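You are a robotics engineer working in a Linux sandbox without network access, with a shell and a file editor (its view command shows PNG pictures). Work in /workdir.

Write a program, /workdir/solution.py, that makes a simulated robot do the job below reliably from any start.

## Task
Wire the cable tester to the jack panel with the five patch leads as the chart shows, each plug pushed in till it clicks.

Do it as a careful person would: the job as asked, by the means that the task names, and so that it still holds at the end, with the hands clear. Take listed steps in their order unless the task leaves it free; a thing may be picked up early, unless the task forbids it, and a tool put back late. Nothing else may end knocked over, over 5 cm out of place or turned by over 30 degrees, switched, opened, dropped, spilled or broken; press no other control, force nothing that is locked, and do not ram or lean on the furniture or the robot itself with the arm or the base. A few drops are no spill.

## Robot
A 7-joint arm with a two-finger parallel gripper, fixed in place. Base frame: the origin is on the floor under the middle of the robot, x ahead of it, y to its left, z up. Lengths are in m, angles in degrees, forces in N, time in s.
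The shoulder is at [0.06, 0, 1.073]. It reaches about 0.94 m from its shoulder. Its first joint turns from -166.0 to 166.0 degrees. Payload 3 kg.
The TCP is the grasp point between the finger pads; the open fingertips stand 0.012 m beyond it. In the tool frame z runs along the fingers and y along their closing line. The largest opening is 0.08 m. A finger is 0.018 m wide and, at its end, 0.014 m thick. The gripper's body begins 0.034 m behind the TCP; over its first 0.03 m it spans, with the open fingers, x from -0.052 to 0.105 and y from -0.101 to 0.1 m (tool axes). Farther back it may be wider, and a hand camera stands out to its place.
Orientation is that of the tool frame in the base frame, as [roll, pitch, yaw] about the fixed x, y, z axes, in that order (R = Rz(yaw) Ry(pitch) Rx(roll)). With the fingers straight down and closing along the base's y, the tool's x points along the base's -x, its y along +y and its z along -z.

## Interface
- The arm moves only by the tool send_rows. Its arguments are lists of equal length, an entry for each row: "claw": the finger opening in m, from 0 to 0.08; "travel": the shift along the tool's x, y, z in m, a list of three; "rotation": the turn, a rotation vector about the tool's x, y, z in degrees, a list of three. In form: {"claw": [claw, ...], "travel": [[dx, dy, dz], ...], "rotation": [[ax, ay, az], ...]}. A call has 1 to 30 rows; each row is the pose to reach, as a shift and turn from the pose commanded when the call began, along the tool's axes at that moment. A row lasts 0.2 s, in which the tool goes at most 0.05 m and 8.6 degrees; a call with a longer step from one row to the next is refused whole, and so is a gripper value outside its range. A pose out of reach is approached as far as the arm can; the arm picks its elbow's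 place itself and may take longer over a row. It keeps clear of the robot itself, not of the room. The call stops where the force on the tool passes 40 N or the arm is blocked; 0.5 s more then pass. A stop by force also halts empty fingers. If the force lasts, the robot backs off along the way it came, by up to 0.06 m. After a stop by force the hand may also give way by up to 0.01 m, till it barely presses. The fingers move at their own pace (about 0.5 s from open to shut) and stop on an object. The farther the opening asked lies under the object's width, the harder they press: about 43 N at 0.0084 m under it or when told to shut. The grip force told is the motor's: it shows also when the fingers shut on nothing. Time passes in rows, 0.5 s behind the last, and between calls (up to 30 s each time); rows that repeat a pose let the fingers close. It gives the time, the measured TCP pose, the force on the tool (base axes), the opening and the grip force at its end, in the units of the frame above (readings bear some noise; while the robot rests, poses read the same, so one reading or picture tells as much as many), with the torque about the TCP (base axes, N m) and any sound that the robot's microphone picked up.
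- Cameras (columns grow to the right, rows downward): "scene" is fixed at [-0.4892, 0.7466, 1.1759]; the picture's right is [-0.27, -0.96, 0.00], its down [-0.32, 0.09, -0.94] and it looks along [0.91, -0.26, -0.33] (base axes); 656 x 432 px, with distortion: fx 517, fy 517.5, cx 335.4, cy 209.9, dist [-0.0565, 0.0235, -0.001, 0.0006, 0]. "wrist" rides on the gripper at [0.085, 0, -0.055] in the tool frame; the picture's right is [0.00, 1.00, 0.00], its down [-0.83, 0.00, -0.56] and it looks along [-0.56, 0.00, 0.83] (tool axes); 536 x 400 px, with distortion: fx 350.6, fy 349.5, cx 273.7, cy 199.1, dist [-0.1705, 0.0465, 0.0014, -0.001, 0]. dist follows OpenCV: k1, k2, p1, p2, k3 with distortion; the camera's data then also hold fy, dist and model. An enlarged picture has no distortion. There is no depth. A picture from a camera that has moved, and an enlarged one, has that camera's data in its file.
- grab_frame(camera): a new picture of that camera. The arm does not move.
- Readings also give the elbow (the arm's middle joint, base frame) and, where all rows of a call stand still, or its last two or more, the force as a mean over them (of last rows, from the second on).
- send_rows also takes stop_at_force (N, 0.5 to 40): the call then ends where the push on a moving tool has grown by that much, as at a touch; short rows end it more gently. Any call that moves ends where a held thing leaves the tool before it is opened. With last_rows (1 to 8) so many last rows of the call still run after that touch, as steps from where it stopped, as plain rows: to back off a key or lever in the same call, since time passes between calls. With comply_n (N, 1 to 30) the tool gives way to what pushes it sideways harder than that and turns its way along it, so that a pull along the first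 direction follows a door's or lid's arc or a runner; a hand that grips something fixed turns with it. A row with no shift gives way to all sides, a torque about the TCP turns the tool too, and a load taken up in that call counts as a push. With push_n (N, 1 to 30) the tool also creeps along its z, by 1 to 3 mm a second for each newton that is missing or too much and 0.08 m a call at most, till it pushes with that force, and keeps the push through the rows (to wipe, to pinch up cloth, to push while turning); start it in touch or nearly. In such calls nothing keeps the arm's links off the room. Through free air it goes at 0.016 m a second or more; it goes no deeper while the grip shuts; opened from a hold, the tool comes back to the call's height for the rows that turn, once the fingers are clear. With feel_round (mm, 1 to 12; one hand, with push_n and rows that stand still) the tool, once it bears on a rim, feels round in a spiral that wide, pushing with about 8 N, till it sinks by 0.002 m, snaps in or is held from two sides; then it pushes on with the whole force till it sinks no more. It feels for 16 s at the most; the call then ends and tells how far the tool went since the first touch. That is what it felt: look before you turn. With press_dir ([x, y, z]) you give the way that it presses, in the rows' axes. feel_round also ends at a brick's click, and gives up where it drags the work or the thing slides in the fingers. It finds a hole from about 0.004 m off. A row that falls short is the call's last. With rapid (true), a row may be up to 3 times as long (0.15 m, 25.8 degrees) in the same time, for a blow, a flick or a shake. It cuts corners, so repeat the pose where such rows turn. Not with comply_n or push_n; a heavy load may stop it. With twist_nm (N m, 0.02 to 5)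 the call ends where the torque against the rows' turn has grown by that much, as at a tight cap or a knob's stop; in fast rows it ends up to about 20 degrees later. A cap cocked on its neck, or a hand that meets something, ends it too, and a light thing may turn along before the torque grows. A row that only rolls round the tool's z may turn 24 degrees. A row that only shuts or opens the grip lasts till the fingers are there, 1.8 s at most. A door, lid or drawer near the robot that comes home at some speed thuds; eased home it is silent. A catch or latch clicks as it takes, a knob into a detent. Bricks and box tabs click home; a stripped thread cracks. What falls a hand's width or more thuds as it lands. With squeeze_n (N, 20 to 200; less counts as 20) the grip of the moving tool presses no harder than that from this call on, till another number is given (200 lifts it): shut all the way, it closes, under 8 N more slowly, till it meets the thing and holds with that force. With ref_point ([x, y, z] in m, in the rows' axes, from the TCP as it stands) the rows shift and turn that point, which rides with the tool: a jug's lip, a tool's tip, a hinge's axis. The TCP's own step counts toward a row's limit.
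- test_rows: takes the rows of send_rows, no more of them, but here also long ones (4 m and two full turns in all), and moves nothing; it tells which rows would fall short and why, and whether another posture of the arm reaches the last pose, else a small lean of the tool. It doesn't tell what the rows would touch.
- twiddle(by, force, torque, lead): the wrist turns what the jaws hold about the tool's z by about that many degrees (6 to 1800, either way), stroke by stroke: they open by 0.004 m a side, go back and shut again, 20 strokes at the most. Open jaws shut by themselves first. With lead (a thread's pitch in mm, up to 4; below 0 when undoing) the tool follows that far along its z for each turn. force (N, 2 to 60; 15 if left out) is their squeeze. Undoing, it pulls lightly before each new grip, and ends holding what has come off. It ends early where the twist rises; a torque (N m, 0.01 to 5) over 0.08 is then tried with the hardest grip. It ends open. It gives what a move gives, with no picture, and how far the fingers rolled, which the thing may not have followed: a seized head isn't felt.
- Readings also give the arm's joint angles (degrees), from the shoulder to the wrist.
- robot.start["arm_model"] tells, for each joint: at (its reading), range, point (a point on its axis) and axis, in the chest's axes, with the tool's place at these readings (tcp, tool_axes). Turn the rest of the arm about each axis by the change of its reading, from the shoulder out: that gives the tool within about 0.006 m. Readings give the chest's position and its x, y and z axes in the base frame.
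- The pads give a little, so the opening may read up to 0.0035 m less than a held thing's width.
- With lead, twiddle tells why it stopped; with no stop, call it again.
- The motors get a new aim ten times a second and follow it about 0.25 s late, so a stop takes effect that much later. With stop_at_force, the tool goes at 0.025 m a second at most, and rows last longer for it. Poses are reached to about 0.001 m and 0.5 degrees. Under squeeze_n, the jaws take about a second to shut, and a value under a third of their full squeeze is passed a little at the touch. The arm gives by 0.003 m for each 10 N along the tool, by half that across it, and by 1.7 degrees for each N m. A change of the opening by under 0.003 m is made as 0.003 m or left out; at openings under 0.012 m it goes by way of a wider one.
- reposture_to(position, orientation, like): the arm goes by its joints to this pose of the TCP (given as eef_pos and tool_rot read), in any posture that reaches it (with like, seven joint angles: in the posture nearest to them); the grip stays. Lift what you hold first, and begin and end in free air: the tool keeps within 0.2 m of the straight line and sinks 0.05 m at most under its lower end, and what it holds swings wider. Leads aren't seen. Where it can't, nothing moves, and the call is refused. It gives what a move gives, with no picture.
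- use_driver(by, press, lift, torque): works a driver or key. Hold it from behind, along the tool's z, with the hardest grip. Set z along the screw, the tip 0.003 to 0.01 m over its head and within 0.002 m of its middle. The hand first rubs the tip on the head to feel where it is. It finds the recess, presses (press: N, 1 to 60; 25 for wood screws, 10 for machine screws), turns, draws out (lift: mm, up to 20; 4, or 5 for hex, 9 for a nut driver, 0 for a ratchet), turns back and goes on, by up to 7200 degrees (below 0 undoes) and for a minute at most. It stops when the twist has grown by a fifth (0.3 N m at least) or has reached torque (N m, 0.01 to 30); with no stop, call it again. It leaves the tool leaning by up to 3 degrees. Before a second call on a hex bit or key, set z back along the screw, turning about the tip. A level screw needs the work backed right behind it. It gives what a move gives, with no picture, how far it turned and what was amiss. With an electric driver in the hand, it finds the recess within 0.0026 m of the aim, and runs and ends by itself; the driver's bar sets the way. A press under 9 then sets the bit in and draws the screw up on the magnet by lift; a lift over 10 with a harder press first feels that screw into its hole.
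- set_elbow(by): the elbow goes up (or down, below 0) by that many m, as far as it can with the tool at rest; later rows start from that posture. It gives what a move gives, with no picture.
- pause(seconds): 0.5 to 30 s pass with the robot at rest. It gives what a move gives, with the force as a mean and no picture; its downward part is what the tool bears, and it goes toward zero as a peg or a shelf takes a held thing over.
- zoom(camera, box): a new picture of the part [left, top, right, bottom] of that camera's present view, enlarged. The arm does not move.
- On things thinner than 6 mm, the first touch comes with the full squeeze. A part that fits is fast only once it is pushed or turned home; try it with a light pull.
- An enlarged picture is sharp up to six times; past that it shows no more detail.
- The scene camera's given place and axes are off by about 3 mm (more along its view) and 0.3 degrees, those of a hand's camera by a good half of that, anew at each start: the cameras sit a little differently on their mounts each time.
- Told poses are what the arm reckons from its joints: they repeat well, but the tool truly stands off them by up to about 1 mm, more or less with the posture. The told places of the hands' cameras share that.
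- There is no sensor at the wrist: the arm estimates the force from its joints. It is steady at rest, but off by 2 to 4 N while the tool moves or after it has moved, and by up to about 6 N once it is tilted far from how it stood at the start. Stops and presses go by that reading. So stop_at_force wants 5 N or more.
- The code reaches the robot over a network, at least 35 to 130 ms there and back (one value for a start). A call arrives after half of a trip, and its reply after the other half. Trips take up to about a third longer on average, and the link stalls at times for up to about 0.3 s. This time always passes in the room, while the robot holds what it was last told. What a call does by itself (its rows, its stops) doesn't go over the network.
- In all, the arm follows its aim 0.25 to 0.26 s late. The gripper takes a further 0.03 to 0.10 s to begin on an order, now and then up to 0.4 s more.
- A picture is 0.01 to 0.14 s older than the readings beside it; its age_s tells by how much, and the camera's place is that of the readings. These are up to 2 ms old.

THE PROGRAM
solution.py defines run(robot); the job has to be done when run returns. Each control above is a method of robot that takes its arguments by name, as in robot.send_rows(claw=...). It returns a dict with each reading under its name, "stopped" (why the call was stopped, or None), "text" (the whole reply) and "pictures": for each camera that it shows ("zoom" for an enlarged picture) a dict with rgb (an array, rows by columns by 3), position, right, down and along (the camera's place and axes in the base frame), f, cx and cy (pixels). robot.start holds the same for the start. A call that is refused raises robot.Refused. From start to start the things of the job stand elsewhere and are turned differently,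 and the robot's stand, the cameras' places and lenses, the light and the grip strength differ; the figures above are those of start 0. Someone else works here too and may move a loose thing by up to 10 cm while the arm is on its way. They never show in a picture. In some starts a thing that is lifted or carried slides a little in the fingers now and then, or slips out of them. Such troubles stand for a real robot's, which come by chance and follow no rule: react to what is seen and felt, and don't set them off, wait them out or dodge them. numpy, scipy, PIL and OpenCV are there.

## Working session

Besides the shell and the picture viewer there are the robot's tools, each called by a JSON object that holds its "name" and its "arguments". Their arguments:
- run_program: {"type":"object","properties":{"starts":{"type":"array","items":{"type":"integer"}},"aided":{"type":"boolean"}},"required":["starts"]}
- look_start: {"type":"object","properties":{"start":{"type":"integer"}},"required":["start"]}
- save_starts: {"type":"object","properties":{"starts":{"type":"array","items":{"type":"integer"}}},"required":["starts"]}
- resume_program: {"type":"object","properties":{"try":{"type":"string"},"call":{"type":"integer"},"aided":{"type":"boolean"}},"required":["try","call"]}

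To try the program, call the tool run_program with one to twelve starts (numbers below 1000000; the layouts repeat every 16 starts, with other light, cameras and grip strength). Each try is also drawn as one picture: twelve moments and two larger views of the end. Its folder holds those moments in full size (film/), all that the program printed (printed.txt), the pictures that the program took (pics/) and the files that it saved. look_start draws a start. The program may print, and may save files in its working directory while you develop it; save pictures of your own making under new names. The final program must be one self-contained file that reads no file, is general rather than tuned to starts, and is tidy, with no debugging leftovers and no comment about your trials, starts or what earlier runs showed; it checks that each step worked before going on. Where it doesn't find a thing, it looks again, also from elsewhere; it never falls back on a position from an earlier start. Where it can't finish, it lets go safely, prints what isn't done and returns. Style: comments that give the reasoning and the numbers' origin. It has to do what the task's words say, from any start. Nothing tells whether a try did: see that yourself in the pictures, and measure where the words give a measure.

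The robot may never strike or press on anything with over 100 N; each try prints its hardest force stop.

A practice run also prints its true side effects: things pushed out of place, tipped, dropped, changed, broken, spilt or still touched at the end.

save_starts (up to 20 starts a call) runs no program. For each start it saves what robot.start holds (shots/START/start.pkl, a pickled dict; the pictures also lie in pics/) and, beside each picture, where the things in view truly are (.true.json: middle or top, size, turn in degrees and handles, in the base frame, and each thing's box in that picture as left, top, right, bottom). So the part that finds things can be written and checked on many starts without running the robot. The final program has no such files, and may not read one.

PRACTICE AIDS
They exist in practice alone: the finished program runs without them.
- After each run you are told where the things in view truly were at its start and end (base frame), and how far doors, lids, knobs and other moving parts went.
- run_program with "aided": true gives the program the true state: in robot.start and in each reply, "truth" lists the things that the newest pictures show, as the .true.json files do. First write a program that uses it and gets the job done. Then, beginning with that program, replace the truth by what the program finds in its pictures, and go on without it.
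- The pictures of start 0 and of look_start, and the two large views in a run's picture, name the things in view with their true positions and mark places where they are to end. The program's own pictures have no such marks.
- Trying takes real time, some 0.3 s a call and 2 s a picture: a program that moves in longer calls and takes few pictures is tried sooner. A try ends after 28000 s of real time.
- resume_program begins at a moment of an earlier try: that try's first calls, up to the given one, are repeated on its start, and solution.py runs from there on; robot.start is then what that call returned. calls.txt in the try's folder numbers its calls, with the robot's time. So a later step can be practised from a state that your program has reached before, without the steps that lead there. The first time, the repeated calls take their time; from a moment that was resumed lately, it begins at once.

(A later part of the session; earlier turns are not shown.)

```bash
cd /workdir && cat mk.sh && wc -l dev/p*.py && cat dev/p8_job.py
```

```text
#!/bin/sh
# ./mk.sh [extra dev files...] : solution.py = p1..p8 + extras
cd /workdir; cat dev/p[1-9]_*.py > dev/lib.py; cat dev/lib.py > solution.py
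for f in "$@"; do cat dev/$f.py >> solution.py; done
python -m py_compile solution.py
  197 dev/p1_geom.py
  213 dev/p2_arm.py
  104 dev/p3_boxes.py
   74 dev/p4_plan.py
  221 dev/p5_see.py
  105 dev/p6_chart.py
  267 dev/p7_choose.py
  397 dev/p8_job.py
 1578 total


# ----------------------------------------------------------------- the job

TRAVEL_Z = 0.93   # TCP height at which the hand, leaning or not, clears both boxes
BETWEEN_PLUGS = 0.024  # an opening with which the fingers fit between plugs in their jacks
PUSH_FORCE = 30   # N, the most that the arm keeps up by itself
# (pitch in degrees, spiral in mm) for each push. A plug that lay on a cord is
# held nose up or down and jams; each push straightens it by some 4 degrees.
PUSHES = ((0, 4), (0, 7), (8, 6), (-7, 7))
PATIENCE = 4      # rounds for a lead's free end before the lead is laid anew
ROUNDS = 70       # ten plugs, and ample to spare for shifting and second tries


class Job:
    def __init__(self, robot):
        self.robot, self.arm = robot, Arm(robot)
        self.bench = None
        self.calibrated = False
        self.held = None  # the pinch in which a plug is held
        # What has been tried, so as to try otherwise: for each lead its layings,
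        # and the rounds spent on its free end since the last of them.
        self.laid = collections.defaultdict(list)
        self.spent = collections.Counter()

    # Finding the boxes and the chart.

    def look_from(self, pose):
        self.arm.claw = OPEN  # keeps the fingers at the picture's sides
        self.arm.travel(pose.pulled_in(0.33, 0.72))
        self.arm.unwind()
        self.calibrated = self.calibrated or self.arm.calibrate()
        return self.arm.look()

    def tester_views(self):
        """Pictures toward the tester: where the fixed camera shows it, else all round."""
        def glimpses():
            yield tester_glimpse(View(self.robot.start["pictures"]["scene"]))
            for bearing in (0, 45, 90, -45, -90):
                ground = SHOULDER * (1, 1, 0) + 0.55 * level(bearing) + BENCH_Z * UP
                yield tester_glimpse(self.look_from(camera_pose(ground, bearing, 0.5)))

        for place in glimpses():
            for aside in (0, -20, 20) if place is not None else ():
                yield self.look_from(camera_pose(place, bearing_of(place) + aside, 0.38))

    def find_tester(self):
        tester = Box("tester", 5, 0.101, 0.10, 0.062)
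        for view in self.tester_views():
            place = tester_glimpse(view)
            if place is not None and place_tester(tester, view, place) > 0.5:
                tester.search(view, grid(span(0.01, 0.002), span(0.012, 0.0015), [0.0]), span(5, 1), 1.0)
                if np.median(tester.fit(view)) > 0.4:
                    return tester
        raise Trouble("the tester was not found")

    def find_panel(self, tester):
        """The panel stands in line with the tester, on its right."""
        panel = Box("panel", 6, 0.113, 0.05, 0.049)
        for y, distance in ((-0.2, 0.36), (-0.3, 0.36), (-0.25, 0.42)):
            view = self.look_from(camera_pose(tester.point(y=y), tester.heading, distance))
            panel.origin, panel.heading = tester.point(y=-0.3), tester.heading
            panel.search(view, grid(span(0.03, 0.002), span(0.09, 0.0015), [0.0]), span(6, 2), 1.0)
            # One jack astray, five bezels would still fit; so the worst one decides.
            if panel.fit(view).min() > 0.3:
                return panel
        raise Trouble("the jack panel was not found")

    def find_chart(self, tester):
        """The chart stands behind the boxes."""
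        for y, height in itertools.product((-0.12, -0.04, -0.2), (0.11, 0.14)):
            chart = read_chart(self.look_from(
                camera_pose(tester.point(0.28, y, height), tester.heading, 0.42, 22)))
            if chart:
                return chart
        raise Trouble("the chart could not be read")

    def measure(self, box):
        """Fit the jacks from close by, as a plug has only a millimetre or two of play."""
        for aside in (0.0, 0.02, -0.02):
            pose = Pose(box.point(-0.085, aside, 0.085), box.heading, 15).unwound()
            self.arm.travel(pose.at_height(0.97))
            self.arm.move(pose)
            met = box.fit(self.arm.look())
            self.arm.move(pose.at_height(0.97))
            if np.median(met) > 0.7:
                return
        raise Trouble(f"the jacks of the {box.name} could not be made out")

    def get_bearings(self):
        tester = self.find_tester()
        panel = self.find_panel(tester)
        chart = self.find_chart(tester)
        for box in (tester, panel):
            self.measure(box)
        self.bench = Bench(tester, panel, chart)

    # Looking for the leads.

    def sight_from(self, pose):
        view = self.look_from(pose)
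        return self.bench.sight(view, self.arm.pose, self.arm.width)

    def overview(self, *places):
        """Sights of these places (x, y in the tester's axes), the nearest end first."""
        targets = sorted((self.bench.tester.point(x, y, -JACK_HEIGHT) for x, y in places), key=bearing_of)
        if bearing_of(self.arm.pose.position) > bearing_of(np.mean(targets, 0)):
            targets.reverse()
        return [self.sight_from(camera_pose(t, bearing_of(t), 0.42, -5)) for t in targets]

    def check_jacks(self, sights):
        """Strike off any plug that has been pulled out again; in doubt, a close look decides."""
        bench = self.bench
        for end in list(bench.seated):
            if not any(bench.shown_in(*end, sight, 0.15) for sight in sights):
                close = self.sight_from(camera_pose(bench.seat(*end), end[1].heading, 0.26, -8))
                if not bench.shown_in(*end, close, 0.4):
                    del bench.seated[end]

    def survey(self):
        """Look over the whole bench; from further places too while a plug is missing."""
        bench = self.bench
        sights = self.overview((-0.05, 0.3), (-0.05, -0.11), (-0.05, -0.5))
        self.check_jacks(sights)
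        bench.take_in(sights)
        for places in (((-0.12, -0.3), (-0.12, 0.1)), ((0.1, 0.3), (0.1, -0.56))):
            if len(bench.plugs) + len(bench.seated) < 2 * len(NAMES):
                bench.take_in(bench.sights + self.overview(*places))

    def look_closely(self, plug, heading):
        """The plug as it lies now, seen from just above."""
        arm, bench = self.arm, self.bench
        outward = bearing_of(plug.middle)
        poses = [camera_pose(plug.middle, h, distance, tilt) for h, distance, tilt in
                 ((heading, 0.22, -8), (outward, 0.24, -5), (outward, 0.27, 12))]
        pose = next((p for p in poses if bench.hand_fits(p, OPEN, 0.015)), None)
        if pose is None:
            return plug
        arm.travel(pose.at_height(max(pose.position[2], TRAVEL_Z)))
        arm.unwind()
        arm.move(pose)
        sight = bench.sight(arm.look(), arm.pose, arm.width)
        bench.plan = Plan(bench.tester, bench.sights + [sight])
        seen = sight.plug_near(plug.colour, plug.middle)
        if seen and np.linalg.norm(seen.middle - plug.middle) < 0.012:
            seen.colour = plug.colour
            return seen
        # Lying against its partner, a plug has no clear outline; but it is still there.
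        body = plug.middle + grid(span(0.009, 0.003), span(0.003, 0.003), [0.0]) @ plug.axes.T
        if alike(sight.labels_at(body), plug.colour).mean() > 0.9:
            return plug
        raise Trouble(f"the {NAMES[plug.colour]} plug is not where it was")

    # Handling a plug.

    def holds(self, widths):
        return widths[0] < self.arm.width < widths[1]

    def take(self, pinch):
        """Come down from above, gently at the last, and close the fingers."""
        arm, pose, name = self.arm, pinch.pose, NAMES[pinch.plug.colour]
        over = [pose.shifted(height * UP) for height in (0.08, 0.06, 0.045, 0.032, 0.022)]
        self.bench.failed.append(pose)  # till it has worked
        arm.claw = pinch.claw
        arm.move(arm.pose.at_height(max(arm.pose.position[2], TRAVEL_Z)))
        arm.travel(Pose(pose.position, pose.heading, pose.tilt).at_height(TRAVEL_Z).pulled_in(0.0, 0.75))
        arm.unwind()
        if not (arm.can_reach(over[0], over[-1], pose) and arm.move(*over)):
            raise Trouble(f"the {name} plug is out of reach")
        arm.settle(over[-1], 0.001)
        arm.move(pose, step=0.0025, stop_at_force=7)
        if pose.roll and arm.pose.near(pose, 0.007, 2.0):
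            # The lower finger stands on the bench and rises as it closes; the hand follows down.
            arm.set_claw(HELD_AT_ALL[1])
            arm.move(pose, step=0.0025, stop_at_force=7)
        if not arm.pose.near(pose, 0.003, 2.0):
            raise Trouble(f"the fingers did not get down beside the {name} plug")
        arm.set_claw(0.0)
        if not self.holds(HELD_CORD if pinch.on_cord else HELD_AT_ALL):
            raise Trouble(f"the fingers missed the {name} plug")
        self.bench.failed.pop()
        self.held = pinch

    def take_flat(self, pinch):
        """Take a plug by its sides if that can be done, rolling the hand if need be."""
        self.take(pinch)
        for roll in (ROLL, -ROLL):
            rolled = Pinch(pinch.plug, ROLLED_GRIP, pinch.skew, roll=roll)
            if not self.holds(HELD_FLAT) and self.bench.fits(rolled):
                self.let_go(rolled.claw)
                self.take(rolled)

    def carry(self, *way):
        """Falling short of a way point does no harm; losing the plug or meeting something does."""
        arm, width = self.arm, self.arm.width
        arm.move(*way, step=0.025, turn=6.0)
        if arm.width < width / 2:
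            name, self.held = NAMES[self.held.plug.colour], None
            raise Trouble(f"the {name} plug slipped out of the fingers")
        if arm.reply["stopped"]:
            raise Trouble(f"the arm was stopped: {arm.reply['stopped']}")

    def let_go(self, claw):
        """Open and draw back along the fingers, then rise."""
        arm = self.arm
        arm.set_claw(claw)
        self.held = None
        back = arm.pose.shifted(-0.03 * arm.axes[:, 2])
        arm.move(back, back.at_height(max(back.position[2], TRAVEL_Z)))

    def set_down(self, pose):
        """Lower what is held to the pose at which it would be gripped, and let go."""
        self.carry(pose.shifted(0.02 * UP))
        self.arm.move(pose.shifted(0.002 * UP), step=0.004, stop_at_force=6)
        self.let_go(self.arm.width + 0.012)

    def take_for_wiring(self, plug):
        """True with the plug in the fingers, False if it has only been moved to a better place."""
        bench, planned = self.bench, self.bench.any_pinch(plug).pose
        plug = self.look_closely(plug, planned.heading)
        pinch = bench.wiring_pinch(plug)
        if pinch:
            self.take_flat(pinch)
            return True
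        pinch, shift = bench.shifting(plug)
        if pinch is None:
            bench.failed.append(planned)
            raise Trouble(f"the {NAMES[plug.colour]} plug cannot be gripped where it lies")
        self.take(pinch)
        lifted = pinch.pose.shifted(SHIFT_LIFT * UP)
        self.carry(lifted, lifted.shifted(shift))
        self.set_down(pinch.pose.shifted(shift))
        return False

    def lay(self, laying):
        """Lift the lead till it hangs free and lay it down along the boxes."""
        arm, bench = self.arm, self.bench
        low = arm.pose.at_height(BENCH_Z + 0.11)
        upright = Pose(low.position, low.heading)
        self.carry(low, upright.at_height(BENCH_Z + 0.21).pulled_in(0.34, 0.72),
                   upright.at_height(BENCH_Z + HANG_HEIGHT + 0.01).pulled_in(0.36, 0.58))
        hanging, *down = [bench.holding(*place) for place in laying.way()]
        self.carry(*round_the_base(arm.pose, hanging))
        arm.unwind()
        self.robot.pause(seconds=2)  # the swinging dies down
        self.carry(*down)

    def plug_in(self, box, side):
        """Push the held plug into its jack of this box till it clicks."""
        arm, bench, colour = self.arm, self.bench, self.held.plug.colour
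        if not self.holds(HELD_FLAT):
            raise Trouble(f"the {NAMES[colour]} plug is not straight in the fingers")
        ahead = level(box.heading)
        # 10 mm of air allow for a plug that has slid forward in the fingers.
        nose = bench.jack(colour, box) - 0.01 * ahead
        for pitch, spiral in PUSHES:
            middle = nose - NOSE_END * turned(box.heading, pitch)[:, 0]
            ready = self.held.grip.pose(middle, box.heading, pitch).unwound()
            self.carry(ready.shifted(-0.004 * ahead), ready)
            arm.settle(ready)
            if not arm.pose.near(ready, 0.002, 1.5):
                raise Trouble(f"the arm fell short of the {box.name}")
            if arm.push(ahead, PUSH_FORCE, spiral):
                bench.seated[colour, box] = side
                self.let_go(BETWEEN_PLUGS)
                return
            self.carry(arm.pose.shifted(((ready.position - arm.pose.position) @ ahead - 0.004) * ahead))
        raise Trouble(f"the {NAMES[colour]} plug did not click into the {box.name}")

    def unplug(self, colour, box):
        """Take a plug out of its jack again."""
        arm, bench = self.arm, self.bench
        pinch = Pinch(Plug(colour, bench.seat(colour, box), box.heading), WIRING_GRIP, 0)
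        back = pinch.pose.shifted(-0.03 * pinch.pose.axes[:, 2])
        arm.claw = BETWEEN_PLUGS
        arm.travel(back.at_height(TRAVEL_Z))
        arm.unwind()
        if not (arm.move(back) and arm.move(pinch.pose, step=0.0025, stop_at_force=7)):
            raise Trouble(f"the fingers did not get down beside the {NAMES[colour]} plug")
        arm.set_claw(0.0)
        if not self.holds(HELD_AT_ALL):
            raise Trouble(f"the fingers missed the {NAMES[colour]} plug")
        self.held = pinch
        del bench.seated[colour, box]
        arm.move(pinch.pose.shifted(-0.03 * level(box.heading)), step=0.004)

    # The order of the work.

    def cheapest(self, choices):
        """Of (cost, colour, laying, ...) the best; a laying that has been tried costs more."""
        def cost(choice):
            base, colour, laying = choice[:3]
            return base + sum(4 + (old.chord == laying.chord) for old in self.laid[colour]
                              if (old.box, old.side) == (laying.box, laying.side))

        best = min(choices, key=cost, default=None)
        if best is None:
            self.bench.failed.clear()  # with nothing else left, those are worth another try
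            raise Trouble("no lead is in sight that could be taken")
        return best

    def begin_lead(self):
        _, colour, laying, plug = self.cheapest(
            (cost, plug.colour, laying, plug) for cost, plug, laying in self.bench.openings())
        # A plug that is held on its side cannot go in, but hanging untwists its lead.
        if self.take_for_wiring(plug):
            self.first_end(colour, laying)

    def first_end(self, colour, laying):
        self.laid[colour].append(laying)
        self.spent[colour] = 0
        self.lay(laying)
        self.plug_in(laying.box, laying.side)

    def second_end(self, colour, box, side):
        arm, bench = self.arm, self.bench
        start, end = bench.tester.local(arm.pose.position)[1], bench.jack_y(colour, box)
        # High enough to pass over the plugs that are in already.
        self.carry(arm.pose.at_height(BENCH_Z + 0.12), bench.holding(-0.06, (start + end) / 2, 0.13, 0),
                   bench.holding(-0.05, end, 0.11, 0))
        self.plug_in(box, side)

    def finish_lead(self, colour):
        """Wire the free end; if it is not to be had, take the other out and lay the lead anew."""
        bench = self.bench
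        first, = bench.ends_in(colour)
        side = bench.seated[colour, first]
        self.spent[colour] += 1
        free = next((plug for plug in bench.loose(colour) if bench.any_pinch(plug)), None)
        if free is None or self.spent[colour] > PATIENCE:
            # A lead with a twist in it may lie down better the other way.
            _, _, laying = self.cheapest((cost + 2 * (way != side), colour, laying) for way in (-1, 1)
                                         for cost, laying in bench.layings(colour, way))
            self.unplug(colour, first)
            self.first_end(colour, laying)
        elif self.take_for_wiring(free):
            if not self.holds(HELD_FLAT):
                self.spent[colour] = PATIENCE
                self.let_go(self.held.claw)
                raise Trouble(f"the {NAMES[colour]} plug lies on its side")
            self.second_end(colour, bench.panel if first is bench.tester else bench.tester, -side)

    def clear_hand(self):
        """Put down whatever is still held, at the nearest free place, and lift the hand clear."""
        arm, bench, pinch = self.arm, self.bench, self.held
        if pinch is None:
            self.let_go(max(arm.claw, arm.width + 0.012))
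            return
        colour, here = pinch.plug.colour, arm.pose
        heading, room = here.heading - pinch.grip.facing, bench.plan.room(colour)
        spots = [Plug(colour, bench.tester.point(x, y, BODY[2] - JACK_HEIGHT), heading)
                 for x, y in grid([-0.08, -0.1, -0.12], np.arange(-0.6, 0.4, 0.02))]
        poses = {spot: Pose(pinch.grip.pose(spot.middle, heading).position, here.heading, pinch.pose.tilt)
                 for spot in spots}
        spot = min(spots, key=lambda s: (not bench.hand_fits(poses[s], pinch.claw),
                                         not bench.free_place(s, room),
                                         np.linalg.norm(s.middle - here.position)))
        if not self.holds(HELD_FLAT):
            bench.failed.append(poses[spot])  # so that the lead's other plug is tried next
        try:
            self.carry(here.at_height(max(here.position[2], BENCH_Z + 0.11)), poses[spot].shifted(0.1 * UP))
            self.set_down(poses[spot])
        except Trouble:
            self.let_go(BETWEEN_PLUGS)

    def missing(self):
        return [(colour, box) for colour in NAMES for box in self.bench.boxes
                if (colour, box) not in self.bench.seated]

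    def wire_all(self):
        for _ in range(ROUNDS):
            try:
                self.survey()
                if not self.missing():
                    return
                begun = [colour for colour in NAMES if len(self.bench.ends_in(colour)) == 1]
                if begun:
                    self.finish_lead(begun[0])
                else:
                    self.begin_lead()
            except (Trouble, self.robot.Refused) as trouble:
                print(f"Trying again, as {trouble}.")
                self.clear_hand()


def run(robot):
    job = Job(robot)
    try:
        job.get_bearings()
    except Trouble as trouble:
        print(f"Nothing is wired, as {trouble}.")
        return
    job.wire_all()
    for colour, box in job.missing():
        print(f"Not done: the {NAMES[colour]} lead is not in the {box.name}.")
    if not job.missing():
        print("All five leads are wired as the chart shows.")
```

```bash
cd /workdir && cat dev/p1_geom.py dev/p2_arm.py
```

```text
import collections
import itertools

import cv2
import numpy as np
from scipy import ndimage
from scipy.optimize import least_squares, linear_sum_assignment
from scipy.spatial.transform import Rotation

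UP = np.array([0.0, 0.0, 1.0])
GRAIN = 12.0  # grey levels added before a ratio, so that dark noise is no edge


# ---------------------------------------------------------------- geometry

def unit(v):
    v = np.asarray(v, float)
    return v / np.linalg.norm(v, axis=-1, keepdims=True)


def wrap(angle):
    """An angle in degrees, brought into -180..180."""
    return (angle + 180.0) % 360.0 - 180.0


def level(heading):
    """The horizontal unit vector with this heading."""
    return np.array([np.cos(np.radians(heading)), np.sin(np.radians(heading)), 0.0])


def heading_of(v):
    return float(np.degrees(np.arctan2(v[1], v[0])))


def turned(heading, pitch=0.0, roll=0.0):
    """Axes (x ahead, y left, z up) at a heading; a positive pitch raises x."""
    return Rotation.from_euler("ZYX", [heading, -pitch, roll], degrees=True).as_matrix()


def tool_axes(heading, tilt=0.0, roll=0.0):
    """The hand pointing down, its camera trailing behind `heading`.

    A positive tilt swings the fingertips forward, so the hand leans back.
    """
    return turned(heading, 0.0, roll) @ turned(0.0, tilt) @ np.diag([-1.0, 1.0, -1.0])


def grid(*ranges):
    """All combinations of the values in `ranges`, one to a row."""
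    return np.stack(np.meshgrid(*ranges, indexing="ij"), -1).reshape(-1, len(ranges))


def span(half, step):
    """Values from -half to half, zero among them."""
    n = int(round(half / step))
    return np.arange(-n, n + 1) * step


def along(a, b, n):
    """n points spread evenly from a to b."""
    return np.linspace(np.asarray(a, float), np.asarray(b, float), n)


class View:
    """A picture with its camera model; `shift` corrects the camera's place."""

    def __init__(self, picture, shift=(0.0, 0.0, 0.0)):
        self.rgb = np.ascontiguousarray(picture["rgb"])
        self.origin = np.asarray(picture["position"], float) + shift
        self.axes = np.array([picture["right"], picture["down"], picture["along"]], float)
        self.focal = np.array([picture["f"], picture.get("fy", picture["f"])], float)
        self.centre = np.array([picture["cx"], picture["cy"]], float)
        self.dist = np.asarray(picture.get("dist", np.zeros(5)), float)
        self.size = np.array(self.rgb.shape[1::-1])
        self.colour = cv2.GaussianBlur(self.rgb.astype(np.float32), (0, 0), 0.7)
        self.grey = self.colour.mean(2)
        # On a log scale an edge has the same contrast in light and in shade.
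        self.bright = np.log(self.grey + GRAIN)

    def project(self, points):
        c = (np.asarray(points, float) - self.origin) @ self.axes.T
        depth = np.maximum(c[..., 2], 1e-6)
        x, y = c[..., 0] / depth, c[..., 1] / depth
        k1, k2, p1, p2, k3 = self.dist
        # Far outside the picture the lens polynomial would fold back into it.
        r2 = np.minimum(x * x + y * y, 1.5)
        radial = 1 + r2 * (k1 + r2 * (k2 + r2 * k3))
        xy = np.clip(x * y, -1.0, 1.0)
        u = x * radial + 2 * p1 * xy + p2 * (r2 + 2 * np.minimum(x * x, 1.5))
        v = y * radial + 2 * p2 * xy + p1 * (r2 + 2 * np.minimum(y * y, 1.5))
        return np.stack([u, v], -1) * self.focal + self.centre

    def ray(self, pixels):
        pixels = np.asarray(pixels, float)
        matrix = np.array([[self.focal[0], 0, self.centre[0]],
                           [0, self.focal[1], self.centre[1]], [0, 0, 1.0]])
        flat = cv2.undistortPoints(pixels.reshape(-1, 1, 2), matrix, self.dist)
        return flat.reshape(pixels.shape) @ self.axes[:2] + self.axes[2]

    def at_height(self, pixels, z):
        d = self.ray(pixels)
        return self.origin + d * (z - self.origin[2]) / d[..., 2:]

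    def shows(self, pixels, margin=2):
        return ((pixels >= margin) & (pixels <= self.size - 1 - margin)).all(-1)

    def sample(self, layer, pixels):
        """A layer's values at any array of pixels, interpolated."""
        flat = np.clip(pixels.reshape(-1, 2), -5, 5000).astype(np.float32)
        # remap takes at most 32767 columns, so the list is folded into rows.
        folded = np.resize(flat, (len(flat) // 1024 + 1, 1024, 2))
        values = cv2.remap(layer, folded, None, cv2.INTER_LINEAR,
                           borderMode=cv2.BORDER_REPLICATE)
        values = values.reshape(-1, *layer.shape[2:])[:len(flat)]
        return values.reshape(*pixels.shape[:-1], *layer.shape[2:])


# ------------------------------------------------------------ edge fitting

class Outline:
    """Points on a thing's edges, in its own axes.

    Each has a tangent and a direction across the edge, toward the bright side
    where one side is known to be brighter.
    """

    def __init__(self, segments, spacing):
        points, tangents, across, group = [], [], [], []
        for index, (a, b, side) in enumerate(segments):
            step = np.subtract(b, a)
            n = max(2, int(round(np.linalg.norm(step) / spacing)))
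            points.append(along(a, b, n))
            tangents.append(np.tile(unit(step), (n, 1)))
            across.append(np.tile(unit(side), (n, 1)))
            group += [index] * n
        self.points, self.tangents, self.across = map(np.vstack, (points, tangents, across))
        self.group = np.array(group)

    def seen_in(self, view, origin, axes):
        """The points' pixels and the edges' unit normals there."""
        world = origin + self.points @ axes.T
        pixels = view.project(world)
        tangent = unit(view.project(world + 1e-4 * self.tangents @ axes.T) - pixels + 1e-12)
        normal = np.stack([-tangent[:, 1], tangent[:, 0]], -1)
        side = view.project(world + 1e-4 * self.across @ axes.T) - pixels
        return pixels, normal * np.where((normal * side).sum(1) < 0, -1.0, 1.0)[:, None]


def find_edges(view, pixels, normals, reach, least):
    """Where, within `reach` pixels along each normal, the picture brightens most.

    `least` is the smallest relative step that counts. The place itself comes
    from the plain values, as a log scale would pull it toward the dark side.
    """
    steps = span(reach + 1.5, 0.5)
    profile = view.sample(view.grey, pixels[:, None] + normals[:, None] * steps[:, None])
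    slope = profile[:, 4:] - profile[:, :-4]
    best = np.argmax(slope[:, 1:-1], 1) + 1
    rows = np.arange(len(pixels))
    before, peak, after = (slope[rows, best + k] for k in (-1, 0, 1))
    good = (peak > least * (profile[rows, best] + GRAIN)) & (peak >= before) & (peak >= after)
    fine = np.clip(0.5 * (before - after) / (before - 2 * peak + after - 1e-9), -0.5, 0.5)
    return (pixels + normals * (steps[best + 2] + 0.5 * fine)[:, None],
            good & view.shows(pixels, reach + 2))


def fit_outline(view, outline, pose_of, start, spread, reaches, usable=None, least=0.12):
    """Move an outline onto the picture's edges.

    pose_of turns the parameters into (origin, axes); `spread` is how far each
    may be expected to lie from `start`. Returns the parameters and, for each
    point, whether it ended within 0.7 pixels of an edge.
    """
    start, spread = np.asarray(start, float), np.asarray(spread, float)
    scaled = np.zeros(len(start))
    for reach in reaches:
        pixels, normals = outline.seen_in(view, *pose_of(start + scaled * spread))
        edges, good = find_edges(view, pixels, normals, reach, least)
        if usable is not None:
            good &= usable

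        def misses(s):
            origin, axes = pose_of(start + s * spread)
            return ((view.project(origin + outline.points @ axes.T) - edges) * normals).sum(1)

        scaled = least_squares(lambda s: np.r_[misses(s)[good], 0.3 * s], scaled, loss="cauchy",
                               f_scale=max(0.3, reach / 6), diff_step=None, max_nfev=20).x
    return start + scaled * spread, good & (np.abs(misses(scaled)) < 0.7)


def edge_scores(view, outline, origins, axes, width):
    """How well the outline lies on brightening edges, for many origins at once."""
    _, normals = outline.seen_in(view, origins.mean(0), axes)
    pixels = view.project(origins[:, None] + outline.points @ axes.T)
    step = (view.sample(view.bright, pixels + width * normals)
            - view.sample(view.bright, pixels - width * normals))
    return (np.clip(step, -0.4, 0.4) * view.shows(pixels)).mean(1)


# ----------------------------------------------------------------- the arm

SHOULDER = np.array([0.06, 0.0, 1.073])
CAMERA_PLACE = np.array([0.085, 0.0, -0.055])  # tool axes, from the robot's data
CAMERA_SLANT = 34.3                            # degrees between its view and the fingers
OPEN = 0.08
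# From the arm's model: the wrist's centre lies 0.207 m behind the TCP and gets
# 0.79 m from the shoulder. The twist is the last joint's range, less a margin.
WRIST_BACK, WRIST_REACH = 0.207, 0.79
TWIST_RANGE = (-112.0, 205.0)


class Trouble(Exception):
    """A step did not work out; the message says which."""


class Pose:
    """A pose of the hand. Its heading is never wrapped, so it also tells the
    way round that the wrist has to turn."""

    def __init__(self, position, heading, tilt=0.0, roll=0.0):
        self.position = np.array(position, float)
        self.heading, self.tilt, self.roll = float(heading), float(tilt), float(roll)

    @property
    def axes(self):
        return tool_axes(self.heading, self.tilt, self.roll)

    @property
    def twist(self):
        """The heading against the arm's own; the last joint follows this."""
        return self.heading - heading_of(self.position - SHOULDER)

    @property
    def reach_left(self):
        """How much farther the arm could stretch; none where the wrist cannot turn so."""
        if not TWIST_RANGE[0] < self.twist < TWIST_RANGE[1]:
            return -np.inf
        return WRIST_REACH - np.linalg.norm(self.position - WRIST_BACK * self.axes[:, 2] - SHOULDER)

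    def unwound(self):
        """The same pose with the heading that lies best in the wrist's range."""
        off = self.twist - np.mean(TWIST_RANGE)
        return Pose(self.position, self.heading + wrap(off) - off, self.tilt, self.roll)

    def pulled_in(self, nearest, farthest):
        """The pose moved, if need be, to between these distances from the robot's axis."""
        out = (self.position - SHOULDER) * (1, 1, 0)
        return self.shifted(unit(out) * np.clip(np.linalg.norm(out), nearest, farthest) - out)

    def shifted(self, by):
        return Pose(self.position + by, self.heading, self.tilt, self.roll)

    def at_height(self, z):
        return self.shifted((z - self.position[2]) * UP)

    def near(self, other, distance, angle):
        off = Rotation.from_matrix(self.axes.T @ other.axes).magnitude()
        return np.linalg.norm(other.position - self.position) < distance and np.degrees(off) < angle

    def toward(self, other, share):
        mix = lambda a, b: a + share * (b - a)
        return Pose(mix(self.position, other.position), mix(self.heading, other.heading),
                    mix(self.tilt, other.tilt), mix(self.roll, other.roll))


def steps_between(a, b, step, turn):
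    """Poses from a (left out) to b, at most `step` m and `turn` degrees apart."""
    angle = abs(b.heading - a.heading) + abs(b.tilt - a.tilt) + abs(b.roll - a.roll)
    n = int(np.ceil(max(np.linalg.norm(b.position - a.position) / step, angle / turn, 1e-6)))
    return [a.toward(b, (k + 1) / n) for k in range(n)]


def round_the_base(a, b):
    """Way points from a to b on an arc round the robot, which a chord might graze."""
    polar = lambda p: np.array([np.hypot(*(p - SHOULDER)[:2]), heading_of(p - SHOULDER)])
    first, last = polar(a.position), polar(b.position)
    n = int(abs(last[1] - first[1]) // 15) + 1
    way = [a.toward(b, (k + 1) / n) for k in range(n)]
    for pose, (radius, bearing) in zip(way, along(first, last, n + 1)[1:]):
        pose.position[:2] = (SHOULDER + radius * level(bearing))[:2]
    return way


def camera_pose(target, heading, distance, tilt=0.0):
    """The pose from which the hand's camera looks straight at `target`."""
    axes = tool_axes(heading, tilt)
    slant = np.radians(CAMERA_SLANT)
    seen = CAMERA_PLACE + distance * np.array([-np.sin(slant), 0.0, np.cos(slant)])
    return Pose(target - axes @ seen, heading, tilt).unwound()


def bearing_of(point):
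    return heading_of(point - SHOULDER)


class Arm:
    """The robot's controls, in terms of poses in the base frame."""

    def __init__(self, robot):
        self.robot = robot
        self.pose = None
        self.camera_shift = np.zeros(3)  # tool axes
        self.take(robot.start)
        self.claw = min(self.width, OPEN)

    def take(self, reply):
        """Keep the readings of a reply."""
        self.reply = reply
        self.axes = Rotation.from_euler("xyz", reply["tool_rot"], degrees=True).as_matrix()
        self.force = np.array(reply["wrist_force"], float)
        self.width = float(reply["width"])
        position = np.array(reply["eef_pos"], float)
        heading, roll, dip = Rotation.from_matrix(
            self.axes @ np.diag([-1.0, 1.0, -1.0])).as_euler("ZXY", degrees=True)
        # The last joint says how many turns the heading holds.
        rough = heading_of(position - SHOULDER) - reply["joint angles"][6]
        self.pose = Pose(position, rough + wrap(heading - rough), -dip, roll)

    def rows(self, poses):
        travel = [(self.axes.T @ (p.position - self.pose.position)).tolist() for p in poses]
        rotation = [Rotation.from_matrix(self.axes.T @ p.axes).as_rotvec(degrees=True).tolist()
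                    for p in poses]
        return {"claw": [self.claw] * len(poses), "travel": travel, "rotation": rotation}

    def move(self, *way, step=0.04, turn=8.0, **options):
        """Go through the poses of `way`. False if the arm was stopped or fell short."""
        poses = []
        for a, b in zip((self.pose,) + way, way):
            poses += steps_between(a, b, step, turn)
        while poses:
            # A rotation vector ends at half a turn, so a call stays well under that.
            n = sum(1 for _ in itertools.takewhile(
                lambda p: abs(p.heading - self.pose.heading) < 150, poses[:28]))
            part, poses = poses[:n], poses[n:]
            part = steps_between(self.pose, part[0], 0.048, 8.4) + part[1:]
            self.take(self.robot.send_rows(**self.rows(part), **options))
            if self.reply["stopped"] or not self.pose.near(part[-1], 0.006, 3.0):
                return False
        return True

    def can_reach(self, *way):
        poses = []
        for a, b in zip((self.pose,) + way, way):
            poses += steps_between(a, b, 1.0, 80.0)
        return "every row is in reach" in self.robot.test_rows(**self.rows(poses))["text"]

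    def travel(self, pose):
        """Go round the robot to a pose high over the bench."""
        if not self.move(*round_the_base(self.pose, pose)):
            self.reposture(pose)

    def unwind(self):
        """Where the wrist or the shoulder is almost straight, the arm winds up its
        third and fifth joints; left so, it would soon run into a joint's limit."""
        joints = self.reply["joint angles"]
        if max(abs(joints[2]), abs(joints[4])) > 25:
            self.reposture(self.pose)

    def reposture(self, pose):
        """Go to a pose by the joints, with the elbow up and the arm in one plane."""
        try:
            self.take(self.robot.reposture_to(
                position=pose.position.tolist(),
                orientation=Rotation.from_matrix(pose.axes).as_euler("xyz", degrees=True).tolist(),
                like=[bearing_of(pose.position), 0, 0, 130, 0, 50, -pose.twist]))
        except self.robot.Refused:
            pass  # the next step starts from where the hand stands, and checks its own end

    def push(self, direction, force, spiral):
        """Creep ahead and feel for a hole; True if something clicked."""
        self.take(self.robot.send_rows(**self.rows([self.pose] * 3), push_n=force, feel_round=spiral,
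                                       press_dir=(self.axes.T @ direction).tolist()))
        return "snap" in self.reply["text"]

    def settle(self, pose, within=0.0005):
        """Take out the millimetre by which a move misses its pose."""
        for _ in range(2):
            if not self.pose.near(pose, within, 0.4):
                self.move(pose)

    def set_claw(self, claw):
        self.claw = min(claw, OPEN)
        self.take(self.robot.send_rows(**self.rows([self.pose] * 3)))

    def look(self):
        picture = self.robot.grab_frame(camera="wrist")["pictures"]["wrist"]
        return View(picture, self.axes @ self.camera_shift)

    def calibrate(self):
        """Find how the camera sits on its mount, from the fingers in its picture.

        Each black pad meets its grey finger in two straight edges that show
        against any background (their places were measured in pictures).
        """
        edges = []
        for side in (-1, 1):
            back, top = side * (self.width / 2 + 0.00944), side * (self.width / 2 + 0.008)
            edges += [((0.0087, back, -0.0026), (0.0087, back, 0.0094), (0, side, 0)),
                      ((0.0047, top, -0.0046), (-0.0063, top, -0.0046), (0, side, 0))]
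        outline, view = Outline(edges, 0.0005), self.look()
        offsets = grid(*[span(0.006, 0.00075)] * 3)
        scores = edge_scores(view, outline, self.pose.position + offsets @ self.axes.T,
                             self.axes, 2.0)
        offset, met = fit_outline(view, outline,
                                  lambda q: (self.pose.position + self.axes @ q, self.axes),
                                  offsets[scores.argmax()], [0.003] * 3, (4, 2, 2))
        if met.mean() < 0.85:
            return False
        self.camera_shift -= offset
        return True
```

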